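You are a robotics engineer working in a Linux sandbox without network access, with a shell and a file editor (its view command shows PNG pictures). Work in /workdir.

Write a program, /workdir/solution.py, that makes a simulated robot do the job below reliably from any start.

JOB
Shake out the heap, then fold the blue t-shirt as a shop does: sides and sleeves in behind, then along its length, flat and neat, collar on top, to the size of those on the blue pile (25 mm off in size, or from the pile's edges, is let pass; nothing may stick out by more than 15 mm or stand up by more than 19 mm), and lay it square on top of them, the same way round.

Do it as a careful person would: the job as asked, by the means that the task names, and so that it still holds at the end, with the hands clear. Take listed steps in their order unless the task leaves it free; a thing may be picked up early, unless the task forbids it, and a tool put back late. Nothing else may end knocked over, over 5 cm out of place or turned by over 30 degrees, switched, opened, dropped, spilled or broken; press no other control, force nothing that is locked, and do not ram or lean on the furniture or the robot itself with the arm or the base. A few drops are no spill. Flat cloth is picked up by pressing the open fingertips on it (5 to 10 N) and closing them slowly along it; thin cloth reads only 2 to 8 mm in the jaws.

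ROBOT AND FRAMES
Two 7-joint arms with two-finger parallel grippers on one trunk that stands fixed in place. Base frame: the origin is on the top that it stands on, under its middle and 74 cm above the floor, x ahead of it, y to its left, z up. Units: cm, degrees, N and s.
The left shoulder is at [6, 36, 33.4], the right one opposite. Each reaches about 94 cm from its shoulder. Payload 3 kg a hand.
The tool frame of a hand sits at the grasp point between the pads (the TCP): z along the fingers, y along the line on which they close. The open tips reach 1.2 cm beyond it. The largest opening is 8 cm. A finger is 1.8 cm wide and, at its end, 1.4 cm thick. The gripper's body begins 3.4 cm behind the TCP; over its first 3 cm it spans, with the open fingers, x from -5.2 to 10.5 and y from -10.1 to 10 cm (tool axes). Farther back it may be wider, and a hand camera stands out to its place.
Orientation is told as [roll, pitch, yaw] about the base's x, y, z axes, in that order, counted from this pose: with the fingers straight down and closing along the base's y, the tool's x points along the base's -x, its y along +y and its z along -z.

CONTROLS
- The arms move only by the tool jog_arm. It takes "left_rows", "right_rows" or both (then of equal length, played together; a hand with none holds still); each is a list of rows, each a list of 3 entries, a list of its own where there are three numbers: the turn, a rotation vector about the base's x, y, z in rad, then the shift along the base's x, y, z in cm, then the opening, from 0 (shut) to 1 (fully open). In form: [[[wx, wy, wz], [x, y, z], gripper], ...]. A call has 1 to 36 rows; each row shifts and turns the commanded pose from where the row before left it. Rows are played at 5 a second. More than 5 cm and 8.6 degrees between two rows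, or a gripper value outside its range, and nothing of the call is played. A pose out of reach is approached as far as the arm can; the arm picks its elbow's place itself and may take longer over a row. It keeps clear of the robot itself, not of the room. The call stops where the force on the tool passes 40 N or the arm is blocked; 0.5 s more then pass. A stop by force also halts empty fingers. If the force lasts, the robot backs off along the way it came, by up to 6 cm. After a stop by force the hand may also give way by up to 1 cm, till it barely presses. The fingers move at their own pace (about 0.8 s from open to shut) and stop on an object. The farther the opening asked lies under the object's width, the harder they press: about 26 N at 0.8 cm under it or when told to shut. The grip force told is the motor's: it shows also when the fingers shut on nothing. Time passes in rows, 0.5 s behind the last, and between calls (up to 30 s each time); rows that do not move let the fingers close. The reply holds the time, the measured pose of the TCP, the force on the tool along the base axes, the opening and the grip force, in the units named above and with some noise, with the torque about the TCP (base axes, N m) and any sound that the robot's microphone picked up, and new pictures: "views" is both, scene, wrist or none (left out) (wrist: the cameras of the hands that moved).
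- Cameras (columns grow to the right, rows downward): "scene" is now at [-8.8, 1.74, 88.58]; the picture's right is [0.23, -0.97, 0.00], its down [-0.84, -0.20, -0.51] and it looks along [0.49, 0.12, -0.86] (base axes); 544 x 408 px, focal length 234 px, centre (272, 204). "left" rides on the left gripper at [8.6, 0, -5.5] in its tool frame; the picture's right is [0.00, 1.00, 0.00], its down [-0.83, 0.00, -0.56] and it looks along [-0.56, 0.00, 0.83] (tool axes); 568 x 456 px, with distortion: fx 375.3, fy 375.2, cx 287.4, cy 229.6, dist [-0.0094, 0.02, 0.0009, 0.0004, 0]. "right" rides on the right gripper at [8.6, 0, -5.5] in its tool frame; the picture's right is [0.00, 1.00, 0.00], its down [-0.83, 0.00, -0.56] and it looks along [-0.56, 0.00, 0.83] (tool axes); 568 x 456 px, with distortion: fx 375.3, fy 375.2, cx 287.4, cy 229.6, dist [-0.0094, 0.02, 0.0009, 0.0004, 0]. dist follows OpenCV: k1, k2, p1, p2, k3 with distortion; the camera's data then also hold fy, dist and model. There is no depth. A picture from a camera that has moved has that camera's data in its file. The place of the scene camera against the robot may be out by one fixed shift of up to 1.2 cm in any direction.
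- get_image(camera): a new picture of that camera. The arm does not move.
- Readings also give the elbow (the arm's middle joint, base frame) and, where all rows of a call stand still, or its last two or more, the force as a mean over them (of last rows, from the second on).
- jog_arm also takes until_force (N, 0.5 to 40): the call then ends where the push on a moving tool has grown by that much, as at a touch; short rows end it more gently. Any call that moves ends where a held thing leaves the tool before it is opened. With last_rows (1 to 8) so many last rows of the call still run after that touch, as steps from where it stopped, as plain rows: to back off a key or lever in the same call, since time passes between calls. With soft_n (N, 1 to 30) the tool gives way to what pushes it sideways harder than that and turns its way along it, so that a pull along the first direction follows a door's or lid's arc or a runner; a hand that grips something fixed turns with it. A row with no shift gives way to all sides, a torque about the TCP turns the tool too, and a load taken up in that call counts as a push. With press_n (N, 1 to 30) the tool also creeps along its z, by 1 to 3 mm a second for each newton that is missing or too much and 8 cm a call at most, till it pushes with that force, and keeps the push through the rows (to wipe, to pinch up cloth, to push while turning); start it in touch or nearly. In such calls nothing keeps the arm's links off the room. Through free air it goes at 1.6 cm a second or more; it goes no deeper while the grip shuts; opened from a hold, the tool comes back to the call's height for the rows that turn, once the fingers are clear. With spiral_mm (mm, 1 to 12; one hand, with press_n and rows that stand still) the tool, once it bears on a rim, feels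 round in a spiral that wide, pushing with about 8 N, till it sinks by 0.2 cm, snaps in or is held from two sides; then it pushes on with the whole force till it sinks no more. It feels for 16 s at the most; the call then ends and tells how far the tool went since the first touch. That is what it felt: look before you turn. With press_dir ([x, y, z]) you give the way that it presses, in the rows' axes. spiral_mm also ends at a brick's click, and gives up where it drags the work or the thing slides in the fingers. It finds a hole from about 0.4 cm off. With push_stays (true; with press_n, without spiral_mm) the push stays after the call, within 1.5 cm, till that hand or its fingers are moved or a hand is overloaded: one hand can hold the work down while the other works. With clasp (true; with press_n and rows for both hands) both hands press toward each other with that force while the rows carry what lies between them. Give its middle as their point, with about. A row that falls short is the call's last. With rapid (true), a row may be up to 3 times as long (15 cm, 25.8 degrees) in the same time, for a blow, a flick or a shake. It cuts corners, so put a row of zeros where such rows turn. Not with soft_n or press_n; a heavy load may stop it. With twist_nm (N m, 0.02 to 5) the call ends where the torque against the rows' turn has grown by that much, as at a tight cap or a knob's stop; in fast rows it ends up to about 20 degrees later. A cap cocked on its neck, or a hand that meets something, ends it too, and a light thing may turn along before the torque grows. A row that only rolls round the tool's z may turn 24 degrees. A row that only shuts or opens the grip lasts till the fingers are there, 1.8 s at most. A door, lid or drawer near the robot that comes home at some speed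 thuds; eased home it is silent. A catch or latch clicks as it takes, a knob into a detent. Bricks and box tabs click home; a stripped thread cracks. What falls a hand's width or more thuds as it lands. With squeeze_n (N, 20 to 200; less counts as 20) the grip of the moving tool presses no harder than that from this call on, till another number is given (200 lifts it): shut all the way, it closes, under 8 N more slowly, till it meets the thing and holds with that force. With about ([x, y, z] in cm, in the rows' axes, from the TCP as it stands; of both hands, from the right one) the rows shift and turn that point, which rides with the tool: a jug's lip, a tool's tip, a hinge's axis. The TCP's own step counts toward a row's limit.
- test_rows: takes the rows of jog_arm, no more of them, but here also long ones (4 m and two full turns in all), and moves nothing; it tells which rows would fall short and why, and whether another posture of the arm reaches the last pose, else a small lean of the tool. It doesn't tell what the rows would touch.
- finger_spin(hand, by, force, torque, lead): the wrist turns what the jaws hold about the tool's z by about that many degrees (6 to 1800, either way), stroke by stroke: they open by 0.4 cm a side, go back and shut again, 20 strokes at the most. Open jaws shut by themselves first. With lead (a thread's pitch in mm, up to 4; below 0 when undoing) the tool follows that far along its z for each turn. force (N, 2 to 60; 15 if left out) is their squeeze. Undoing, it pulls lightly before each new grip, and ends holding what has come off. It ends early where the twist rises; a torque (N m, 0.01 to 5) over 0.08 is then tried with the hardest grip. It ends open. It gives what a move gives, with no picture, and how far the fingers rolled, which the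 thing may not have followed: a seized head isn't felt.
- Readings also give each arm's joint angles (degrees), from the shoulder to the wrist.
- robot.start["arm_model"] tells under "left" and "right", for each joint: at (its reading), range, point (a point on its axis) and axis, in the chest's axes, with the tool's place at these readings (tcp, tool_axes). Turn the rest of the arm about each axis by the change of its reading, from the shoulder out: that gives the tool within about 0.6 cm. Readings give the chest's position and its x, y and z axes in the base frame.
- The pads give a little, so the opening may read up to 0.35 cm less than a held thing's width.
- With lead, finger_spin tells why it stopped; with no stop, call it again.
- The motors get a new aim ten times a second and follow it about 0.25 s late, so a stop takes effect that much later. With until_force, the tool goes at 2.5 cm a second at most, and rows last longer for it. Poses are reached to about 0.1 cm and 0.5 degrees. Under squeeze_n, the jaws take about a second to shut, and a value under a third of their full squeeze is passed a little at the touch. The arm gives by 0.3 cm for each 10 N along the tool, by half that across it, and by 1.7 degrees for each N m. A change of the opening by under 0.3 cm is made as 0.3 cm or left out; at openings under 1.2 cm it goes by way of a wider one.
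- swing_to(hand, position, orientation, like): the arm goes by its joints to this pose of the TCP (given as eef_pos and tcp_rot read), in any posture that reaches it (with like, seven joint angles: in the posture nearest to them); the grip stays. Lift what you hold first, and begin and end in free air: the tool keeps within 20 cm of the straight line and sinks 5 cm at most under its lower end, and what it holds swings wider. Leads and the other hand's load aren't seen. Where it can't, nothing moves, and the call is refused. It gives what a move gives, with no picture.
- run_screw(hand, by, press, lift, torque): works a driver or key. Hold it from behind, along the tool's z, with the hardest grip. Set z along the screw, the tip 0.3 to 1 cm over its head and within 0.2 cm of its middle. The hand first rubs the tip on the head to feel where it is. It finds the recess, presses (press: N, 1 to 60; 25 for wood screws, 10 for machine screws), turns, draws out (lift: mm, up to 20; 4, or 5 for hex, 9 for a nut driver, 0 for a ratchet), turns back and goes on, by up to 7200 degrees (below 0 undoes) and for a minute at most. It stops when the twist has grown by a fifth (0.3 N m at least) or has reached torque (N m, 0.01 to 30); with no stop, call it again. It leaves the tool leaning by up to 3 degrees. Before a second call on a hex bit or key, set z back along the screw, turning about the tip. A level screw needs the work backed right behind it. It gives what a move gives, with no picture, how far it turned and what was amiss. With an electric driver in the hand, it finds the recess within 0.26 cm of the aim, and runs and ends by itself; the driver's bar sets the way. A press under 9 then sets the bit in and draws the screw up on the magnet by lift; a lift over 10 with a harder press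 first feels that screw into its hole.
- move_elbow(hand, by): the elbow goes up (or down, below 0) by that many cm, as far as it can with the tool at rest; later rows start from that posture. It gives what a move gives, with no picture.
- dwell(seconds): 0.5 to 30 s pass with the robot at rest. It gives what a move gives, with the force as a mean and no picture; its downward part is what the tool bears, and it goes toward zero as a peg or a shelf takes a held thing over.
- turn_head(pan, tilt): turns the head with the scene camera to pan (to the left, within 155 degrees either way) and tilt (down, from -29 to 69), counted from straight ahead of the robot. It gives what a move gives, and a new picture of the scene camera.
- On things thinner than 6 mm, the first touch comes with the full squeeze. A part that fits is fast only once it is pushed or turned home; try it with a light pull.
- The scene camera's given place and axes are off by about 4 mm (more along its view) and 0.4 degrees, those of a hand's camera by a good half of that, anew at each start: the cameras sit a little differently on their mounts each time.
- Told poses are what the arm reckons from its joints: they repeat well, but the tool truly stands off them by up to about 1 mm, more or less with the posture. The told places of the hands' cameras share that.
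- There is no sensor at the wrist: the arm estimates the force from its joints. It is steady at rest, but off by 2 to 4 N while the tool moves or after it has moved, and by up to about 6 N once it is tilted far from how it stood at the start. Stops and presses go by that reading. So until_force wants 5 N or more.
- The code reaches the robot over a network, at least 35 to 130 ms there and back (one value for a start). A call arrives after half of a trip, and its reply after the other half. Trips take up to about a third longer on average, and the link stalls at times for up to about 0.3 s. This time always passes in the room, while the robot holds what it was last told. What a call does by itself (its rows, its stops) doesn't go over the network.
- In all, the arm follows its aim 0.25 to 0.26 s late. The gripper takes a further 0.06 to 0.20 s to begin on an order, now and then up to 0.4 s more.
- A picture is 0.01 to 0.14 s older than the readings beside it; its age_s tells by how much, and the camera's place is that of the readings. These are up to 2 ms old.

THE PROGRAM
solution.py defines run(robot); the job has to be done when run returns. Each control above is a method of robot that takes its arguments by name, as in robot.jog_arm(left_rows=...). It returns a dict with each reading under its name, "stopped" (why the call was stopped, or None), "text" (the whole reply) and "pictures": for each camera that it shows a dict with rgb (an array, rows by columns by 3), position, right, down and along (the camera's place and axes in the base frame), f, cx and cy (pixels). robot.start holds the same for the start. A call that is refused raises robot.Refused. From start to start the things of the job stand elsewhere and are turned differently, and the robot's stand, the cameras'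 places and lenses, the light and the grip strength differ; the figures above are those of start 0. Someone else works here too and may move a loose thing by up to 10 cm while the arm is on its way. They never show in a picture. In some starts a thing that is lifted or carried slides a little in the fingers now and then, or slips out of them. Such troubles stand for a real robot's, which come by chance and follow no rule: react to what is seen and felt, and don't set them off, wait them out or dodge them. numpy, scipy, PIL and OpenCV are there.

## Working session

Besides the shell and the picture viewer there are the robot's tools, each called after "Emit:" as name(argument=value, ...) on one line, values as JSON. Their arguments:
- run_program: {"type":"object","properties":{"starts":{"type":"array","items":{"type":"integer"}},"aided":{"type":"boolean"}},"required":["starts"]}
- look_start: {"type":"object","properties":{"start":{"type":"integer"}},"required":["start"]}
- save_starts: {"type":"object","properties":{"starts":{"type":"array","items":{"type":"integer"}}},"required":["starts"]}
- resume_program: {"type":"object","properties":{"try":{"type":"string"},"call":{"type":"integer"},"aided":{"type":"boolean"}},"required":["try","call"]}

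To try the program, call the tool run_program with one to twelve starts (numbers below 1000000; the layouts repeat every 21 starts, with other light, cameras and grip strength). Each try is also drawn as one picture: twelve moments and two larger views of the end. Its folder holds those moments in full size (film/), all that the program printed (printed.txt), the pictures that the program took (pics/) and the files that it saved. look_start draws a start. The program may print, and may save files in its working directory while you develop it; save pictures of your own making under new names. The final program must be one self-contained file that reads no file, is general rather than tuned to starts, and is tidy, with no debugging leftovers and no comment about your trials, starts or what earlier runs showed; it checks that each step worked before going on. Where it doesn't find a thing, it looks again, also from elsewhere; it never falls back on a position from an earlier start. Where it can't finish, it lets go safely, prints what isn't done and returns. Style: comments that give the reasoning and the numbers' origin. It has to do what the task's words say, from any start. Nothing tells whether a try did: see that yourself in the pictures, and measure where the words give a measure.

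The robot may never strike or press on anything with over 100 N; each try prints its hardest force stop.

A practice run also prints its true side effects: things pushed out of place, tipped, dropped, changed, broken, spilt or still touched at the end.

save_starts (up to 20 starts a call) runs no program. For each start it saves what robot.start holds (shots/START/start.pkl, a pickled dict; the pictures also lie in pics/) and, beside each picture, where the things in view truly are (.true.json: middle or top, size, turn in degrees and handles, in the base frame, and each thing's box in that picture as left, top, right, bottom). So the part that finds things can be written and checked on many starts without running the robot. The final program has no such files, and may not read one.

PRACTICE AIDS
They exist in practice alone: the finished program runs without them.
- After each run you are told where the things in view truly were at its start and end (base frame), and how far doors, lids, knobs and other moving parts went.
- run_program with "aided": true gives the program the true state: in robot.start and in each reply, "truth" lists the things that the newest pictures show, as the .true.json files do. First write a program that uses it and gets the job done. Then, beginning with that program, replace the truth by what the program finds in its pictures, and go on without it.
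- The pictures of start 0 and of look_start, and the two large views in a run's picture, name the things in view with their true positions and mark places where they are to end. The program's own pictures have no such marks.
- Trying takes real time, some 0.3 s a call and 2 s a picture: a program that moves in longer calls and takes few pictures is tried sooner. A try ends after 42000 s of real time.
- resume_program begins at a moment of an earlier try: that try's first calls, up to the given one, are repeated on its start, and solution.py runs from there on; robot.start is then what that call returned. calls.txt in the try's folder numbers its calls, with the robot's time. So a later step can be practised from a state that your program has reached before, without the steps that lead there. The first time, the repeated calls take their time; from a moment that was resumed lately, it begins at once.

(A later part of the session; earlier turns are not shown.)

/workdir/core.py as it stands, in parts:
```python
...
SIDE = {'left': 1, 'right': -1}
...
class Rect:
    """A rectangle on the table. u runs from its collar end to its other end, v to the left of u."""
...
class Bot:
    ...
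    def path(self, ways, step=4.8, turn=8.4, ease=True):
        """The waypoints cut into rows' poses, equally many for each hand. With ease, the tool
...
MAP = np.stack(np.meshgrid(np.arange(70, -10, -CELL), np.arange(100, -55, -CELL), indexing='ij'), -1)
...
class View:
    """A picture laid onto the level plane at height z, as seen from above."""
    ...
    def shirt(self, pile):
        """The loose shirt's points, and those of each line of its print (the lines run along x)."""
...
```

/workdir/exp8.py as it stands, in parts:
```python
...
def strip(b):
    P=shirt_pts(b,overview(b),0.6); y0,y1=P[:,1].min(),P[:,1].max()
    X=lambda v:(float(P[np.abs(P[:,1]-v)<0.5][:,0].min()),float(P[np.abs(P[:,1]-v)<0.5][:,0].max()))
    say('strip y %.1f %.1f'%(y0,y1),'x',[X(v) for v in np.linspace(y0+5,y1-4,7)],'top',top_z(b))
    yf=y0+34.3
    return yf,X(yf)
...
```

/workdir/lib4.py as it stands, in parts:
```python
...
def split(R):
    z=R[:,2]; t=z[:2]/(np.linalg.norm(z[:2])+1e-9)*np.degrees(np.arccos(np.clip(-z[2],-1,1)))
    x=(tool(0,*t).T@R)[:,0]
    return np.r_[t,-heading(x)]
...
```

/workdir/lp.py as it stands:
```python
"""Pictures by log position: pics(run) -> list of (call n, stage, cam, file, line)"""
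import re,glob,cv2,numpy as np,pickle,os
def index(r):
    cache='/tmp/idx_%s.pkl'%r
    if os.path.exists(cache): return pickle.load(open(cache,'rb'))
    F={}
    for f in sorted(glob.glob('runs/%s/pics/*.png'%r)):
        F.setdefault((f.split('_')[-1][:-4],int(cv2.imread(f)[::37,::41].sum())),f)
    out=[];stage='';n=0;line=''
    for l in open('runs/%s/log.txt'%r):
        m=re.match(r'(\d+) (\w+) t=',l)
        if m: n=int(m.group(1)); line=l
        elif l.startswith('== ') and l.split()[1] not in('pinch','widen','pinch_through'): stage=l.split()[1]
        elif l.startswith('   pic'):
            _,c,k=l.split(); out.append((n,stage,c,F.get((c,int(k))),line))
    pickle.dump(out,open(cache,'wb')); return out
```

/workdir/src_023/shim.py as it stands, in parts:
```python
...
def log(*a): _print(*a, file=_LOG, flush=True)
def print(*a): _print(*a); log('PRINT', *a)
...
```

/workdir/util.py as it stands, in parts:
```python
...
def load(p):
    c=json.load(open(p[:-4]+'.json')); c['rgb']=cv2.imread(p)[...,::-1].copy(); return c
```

View /tmp/m.png

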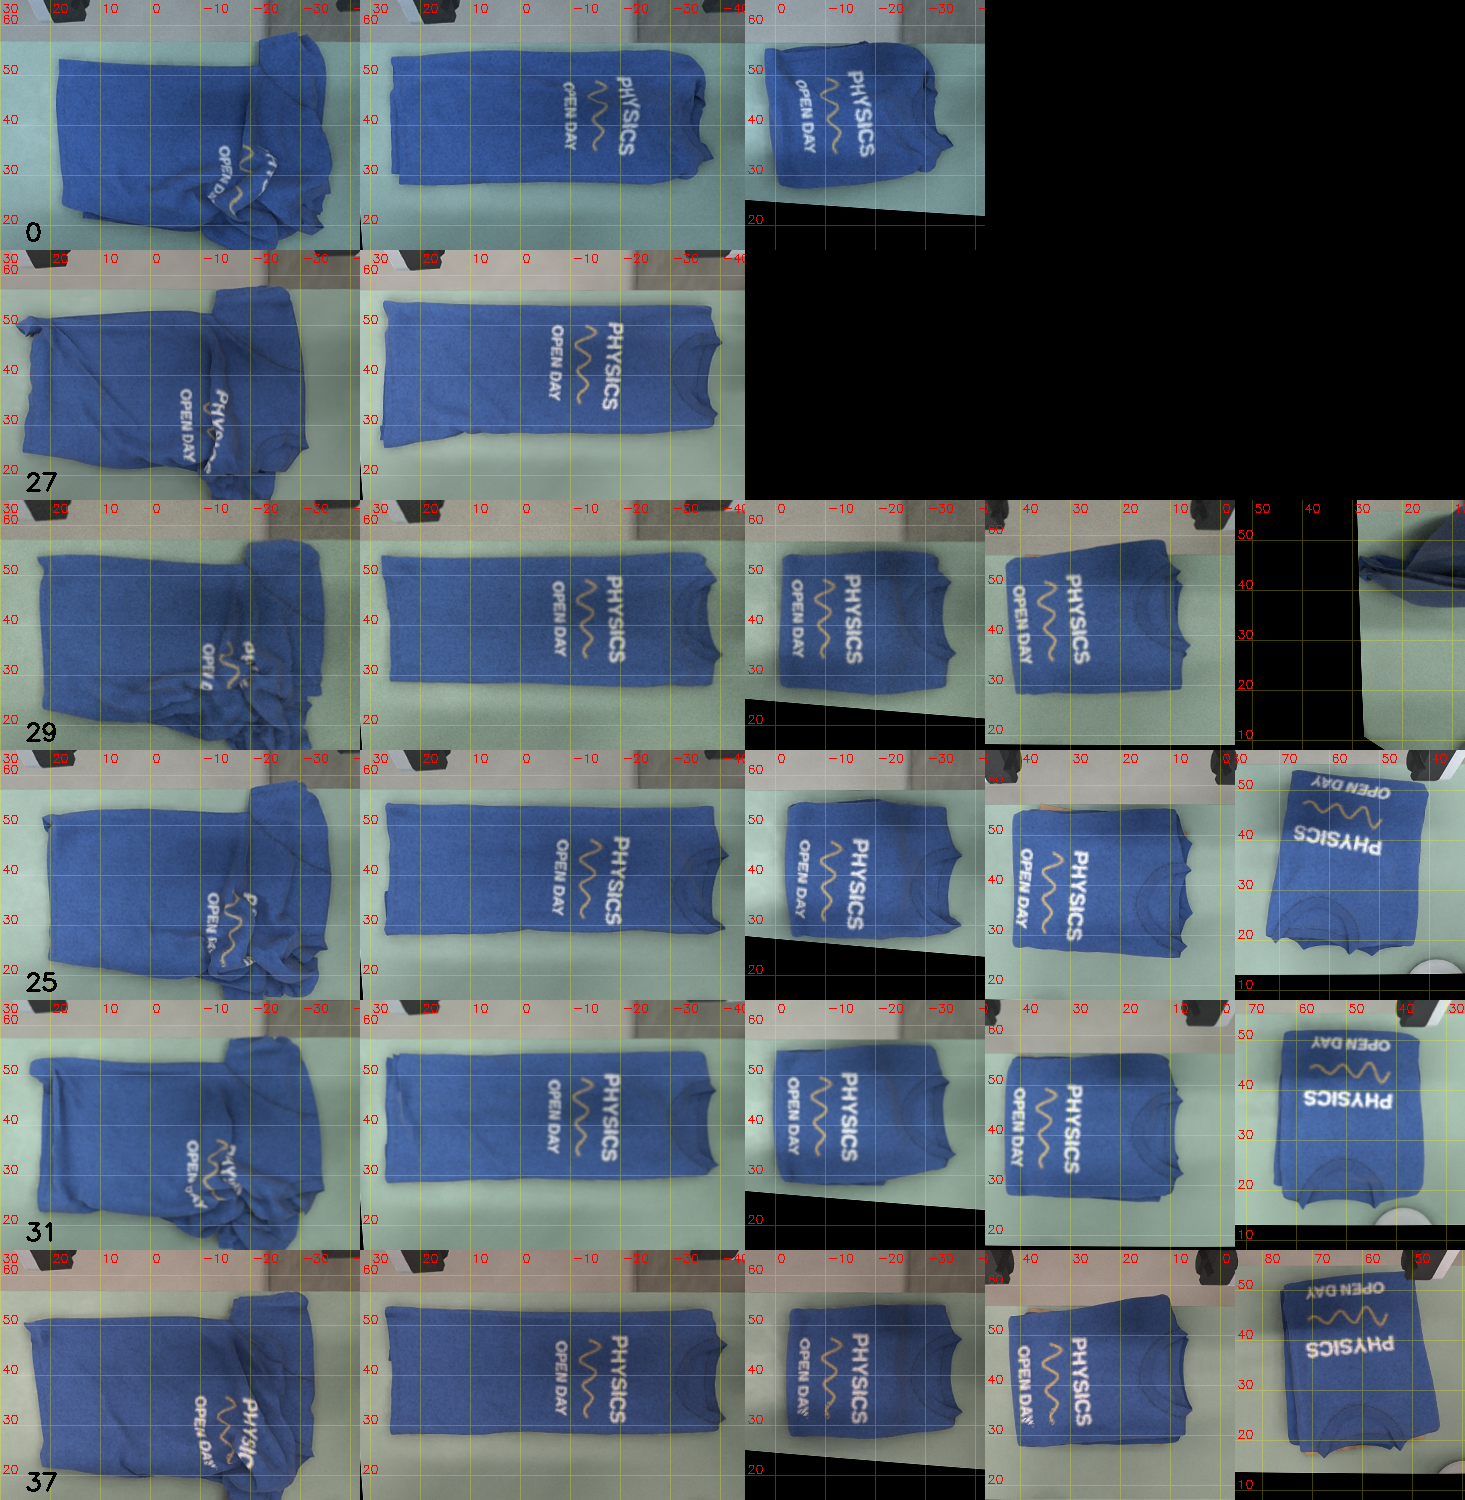

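```bash
cd /workdir; cat pk.py; python3 pk.py take_lowest 023/19 023/27 023/29 023/0
```

```text
"""what the hand saw before each corner pinch: pk.py stage-regex RUN_start..."""
import sys,re,cv2,numpy as np
from lp import index
from util import top,load
ims=[]
for r in sys.argv[2:]:
    r=r.replace('/','_start')
    I={(x[0],x[2]):x[3] for x in index(r)}; st=''; pend=None
    for l in open('runs/%s/log.txt'%r):
        m=re.match(r'(\d+) (\w+) t=([\d.]+) real=(\d+) L (\[.*?\]) .* R (\[.*?\]) ',l)
        if m: n,L,R=int(m[1]),eval(m[5]),eval(m[6])
        if l.startswith('   truth'): T=np.array(re.findall(r'-?\d+\.\d+',l)[:15],float).reshape(5,3)
        if l.startswith('== ') and not l.startswith('== pinch'): st=l[3:].strip()
        if l.startswith('== pinch ') and re.search(sys.argv[1],st) and st.split()[0] in('take_lowest','change_corner','pick_up'):
            hand='left' if "{'left'" in l else 'right'; f=I.get((n,hand)) or I.get((n,'left')) or I.get((n-2,'left'))
            p=[float(x) for x in re.findall(r'-?\d+\.\d+',l.replace('float64',''))[:2]]
            if not f: continue
            xr,yr=(p[0]-18,p[0]+18),(p[1]-22,p[1]+22)
            im=np.clip(top(load(f),xr,yr,0.18,0.5)*1.3,0,255).astype(np.uint8)
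            px=lambda q:(int((yr[1]-q[1])/0.18),int((xr[1]-q[0])/0.18))
            cv2.circle(im,px(p),4,(0,0,255),1)
            for k,q in enumerate(T):
                if q[2]<8: cv2.putText(im,'0123n'[k],np.add(px(q),(-4,4)).tolist(),0,0.45,(0,255,255),1)
            cv2.putText(im,'%s n%d %s'%(r.replace('_start','/'),n,st.split()[0][:4]+' '+hand[0]),(22,192),0,0.42,(0,0,200),1)
            ims.append(im[:200,:244])
n=6; ims+=[ims[0]*0]*(-len(ims)%n)
cv2.imwrite('/tmp/m.png',np.vstack([np.hstack(ims[i:i+n]) for i in range(0,len(ims),n)]))
```

View /tmp/m.png

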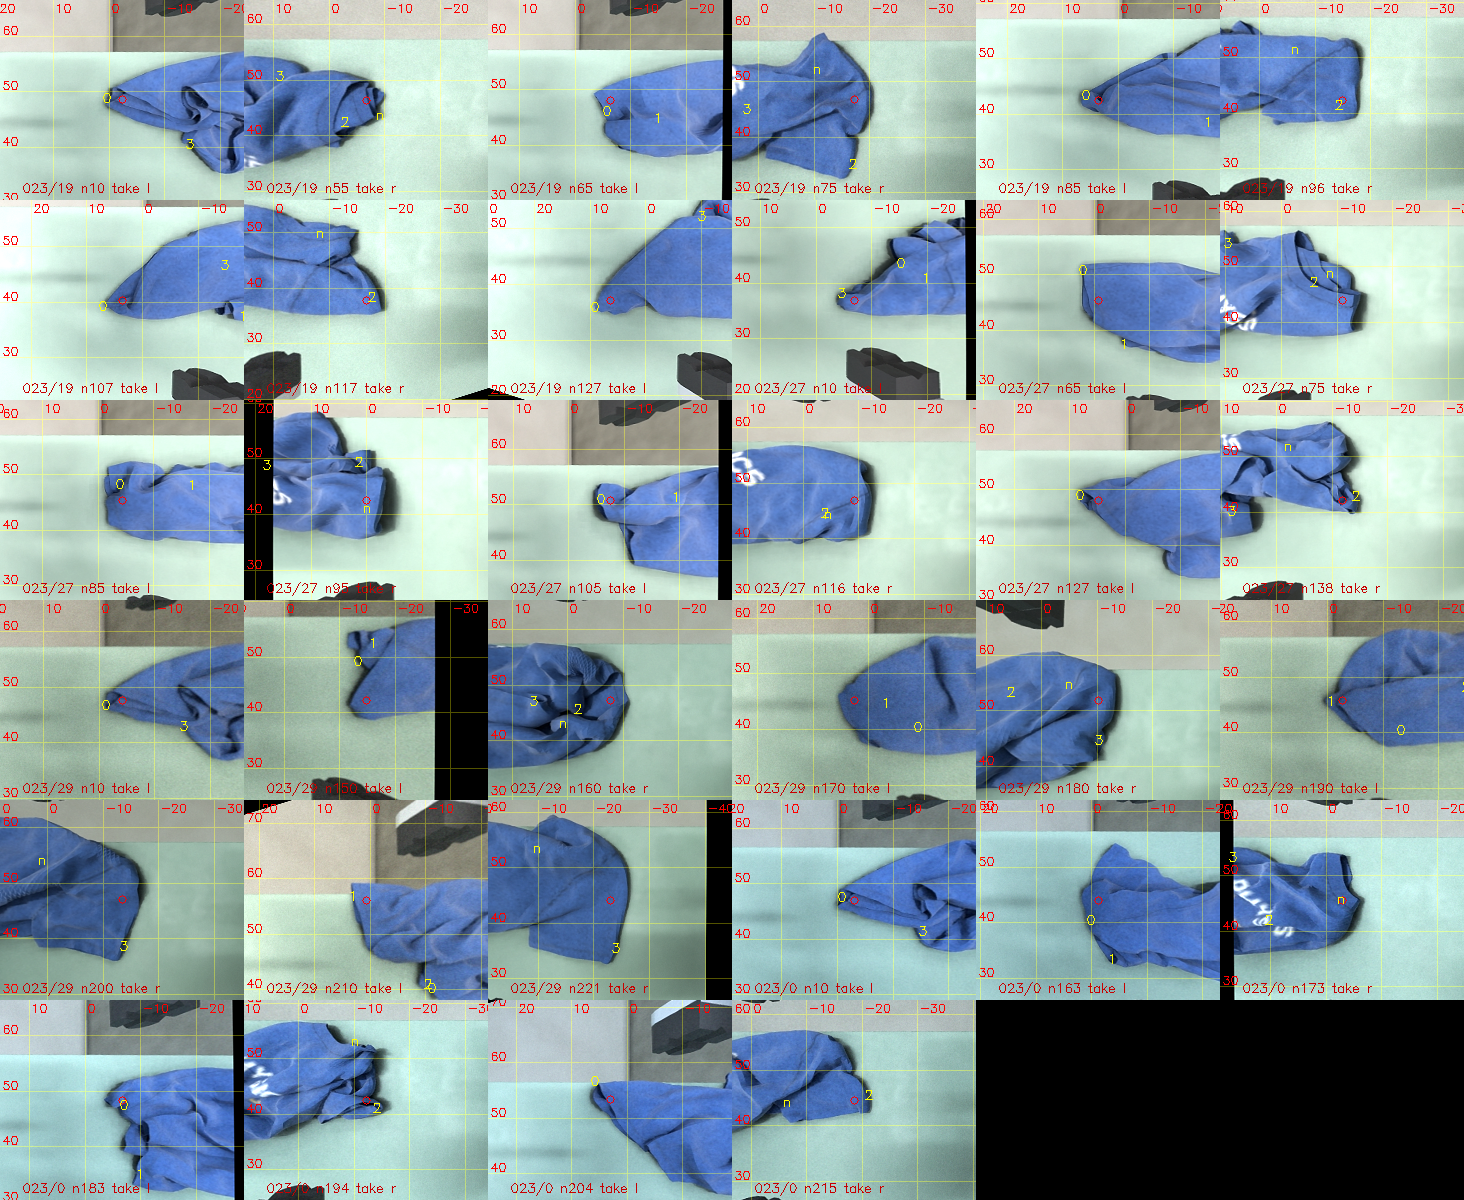

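```bash
cd /workdir; ./mk; cat > t/pins.py <<'E'
import sys,re,glob,pickle,os; sys.path.insert(0,'/workdir'); os.chdir('/workdir')
import numpy as np
from lp import index
from util import load
import core
from core import View,MAP,Rect,SIDE
out=[]
for d in sorted(glob.glob('runs/02[0-9]_start*')):
    r=d[5:]
    if os.path.exists(d+'/pins.pkl'): out+=pickle.load(open(d+'/pins.pkl','rb')); continue
    o=[]; I={(x[0],x[2]):x[3] for x in index(r)}; st=''; pile=None
    for l in open(d+'/log.txt'):
        m=re.match(r'(\d+) (\w+) t=([\d.]+) real=(\d+) L (\[.*?\]) .* R (\[.*?\]) ',l)
        if m: n,L,R=int(m[1]),eval(m[5]),eval(m[6])
        if l.startswith('   truth'): T=np.array(re.findall(r'-?\d+\.\d+',l)[:15],float).reshape(5,3)
        m=re.match(r'--> (find|see)_pile None \(Rect\(([-\d.]+) ([-\d.]+) a=([-\d.]+) ([\d.]+)x([\d.]+)',l)
        if m: v=[float(x) for x in m.groups()[1:]]; pile=Rect(v[:2],*v[2:])
        if l.startswith('== ') and not l.startswith('== pinch'): st=l[3:].strip()
        if l.startswith('== pinch ') and st.split()[0] in('take_lowest','change_corner'):
            hand='left' if "{'left'" in l else 'right'; f=I.get((n,hand))
            if not f: continue
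            p=[float(x) for x in re.findall(r'-?\d+\.\d+',l.replace('float64',''))[:2]]
            pts=View(load(f),0.5).shirt(pile)[0]
            o.append(dict(run=r,n=n,st=st,hand=hand,f=f,p=p,T=T,L=L,R=R,pts=pts.astype(np.float32)))
    pickle.dump(o,open(d+'/pins.pkl','wb')); out+=o
pickle.dump(out,open('/tmp/pins.pkl','wb')); print(len(out))
E
time python3 t/pins.py; grep -B12 -A3 "arm near the other arm" runs/023_start0/log.txt | grep -v "^   " | cut -c1-300 | head -30;  grep "^--> see_pile" runs/023_start0/log.txt | cut -c1-80
```

```text
265
104 jog_arm t=312.1 real=295 L [53.32, 0.12, 1.86] [0, -12, -173] 0.75 F [0.5, 0.4, 5.6] E [33, 29, 50] R [29.43, -2.48, 2.0] [0, 5, -174] 0.99 F [-1.3, 0.7, 9.1] E [18, -21, 60] 
--> pinch None l [53.3  0.1  1.9] 0.75 5.6 r [29.4 -2.5  2. ] 0.99 9.1
105 jog_arm t=313.5 real=53 L [53.27, 0.14, 2.5] [0, -12, -173] 0.61 F [0.5, 1.8, -0.2] E [33, 29, 50] R [29.41, -2.59, 2.38] [0, 5, -174] 0.99 F [-0.2, 1.7, -0.1] E [18, -21, 60] 
--> pinch_through {'left': 0, 'right': 0} [0.61, 0.99]
106 jog_arm t=315.8 real=99 L [55.95, 4.92, 24.04] [0, -12, -177] 0.58 F [-1.3, 0.8, 0.5] E [25, 33, 60] R [30.88, 3.71, 23.97] [0, 5, -177] 0.99 F [1.4, 0.9, -3.3] E [7, -31, 66] 
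107 jog_arm t=319.6 real=147 L [54.43, 33.17, 17.91] [-4, -12, -176] 0.58 F [-0.2, 3.1, 1.4] E [19, 36, 63] R [29.39, 31.7, 17.84] [-4, 5, -177] 0.99 F [0.9, 3.0, -0.8] E [19, -14, 54] stopped in row 13 (left hand): the arm was blocked (arm near the other arm); the commanded pose is now the measured
== withdraw
--
115 jog_arm t=338.5 real=1 L [47.06, 55.03, 40.06] [0, 0, -90] 8.0 F [0.2, 2.1, 0.8] E [1, 41, 65] R [42.95, 18.33, 13.18] [0, 0, 90] 8.0 F [0.3, 1.1, -1.6] E [23, -18, 55] 
116 jog_arm t=343.9 real=160 L [47.06, 54.99, 40.07] [0, 0, -90] 8.0 F [0.0, 2.4, 1.2] E [1, 41, 65] R [43.06, 18.55, 6.78] [0, 0, 90] 0.78 F [2.1, 2.1, 9.3] E [24, -16, 52] 
--> pinch None r [43.1 18.6  6.8] 0.78 9.3
117 jog_arm t=351.6 real=208 L [47.07, 55.03, 40.04] [0, 0, -90] 8.0 F [0.1, 2.2, 0.9] E [1, 41, 65] R [39.88, -24.28, 13.31] [25, 0, 90] 0.72 F [-1.8, 3.7, -0.6] E [15, -33, 65] 
118 jog_arm t=354.8 real=68 L [47.08, 55.02, 40.04] [0, 0, -90] 8.0 F [-0.1, 1.6, 0.8] E [1, 41, 65] R [50.02, -38.07, 26.09] [10, 0, 90] 8.0 F [0.9, 2.1, -0.9] E [10, -37, 66] 
PRINT Attempt 1 failed: stopped in row 13 (left hand): the arm was blocked (arm near the other arm); the commanded pose is now the measured one
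== withdraw
119 jog_arm t=355.6 real=6 L [47.07, 55.02, 40.04] [0, 0, -90] 8.0 F [-0.2, 1.9, 0.6] E [1, 41, 65] R [50.0, -38.02, 26.05] [10, 0, 90] 8.0 F [1.0, 2.2, -1.0] E [10, -37, 66] 
--> see_pile None (Rect(35.1 60.0 a=1.4 35.2x27.5), [('folde', 35.1, 60.3, 92.0)
--> see_pile None (Rect(34.7 67.2 a=20.1 35.2x27.5), [('folde', 34.7, 67.6, 110.
--> see_pile None (Rect(40.5 55.3 a=53.6 35.2x27.5), [('folde', 40.7, 55.5, 144.
--> see_pile None (Rect(43.3 53.1 a=60.7 35.2x27.5), [('folde', 43.4, 53.3, 151.
--> see_pile None (Rect(42.5 26.3 a=93.1 35.2x27.5), [('folde', 42.8, 26.4, -176
--> see_pile None (Rect(42.5 26.9 a=91.2 35.2x27.5), [('folde', 43.0, 27.3, -179
--> see_pile None (Rect(45.7 44.2 a=69.2 35.2x27.5), [('folde', 46.1, 44.3, 160.
--> see_pile None (Rect(34.9 56.0 a=20.0 35.2x27.5), [('folde', 35.0, 56.4, 110.
--> see_pile None (Rect(37.1 49.5 a=1.3 35.2x27.5), [('folde', 37.1, 49.9, 92.0)
--> see_pile None (Rect(36.3 59.7 a=-2.9 35.2x27.5), [('folde', 36.4, 60.2, 87.0
--> see_pile None (Rect(35.9 59.8 a=-2.3 35.2x27.5), [('folde', 35.9, 60.2, 87.0
real	0m27.904s
user	0m22.330s
sys	0m4.793s
```

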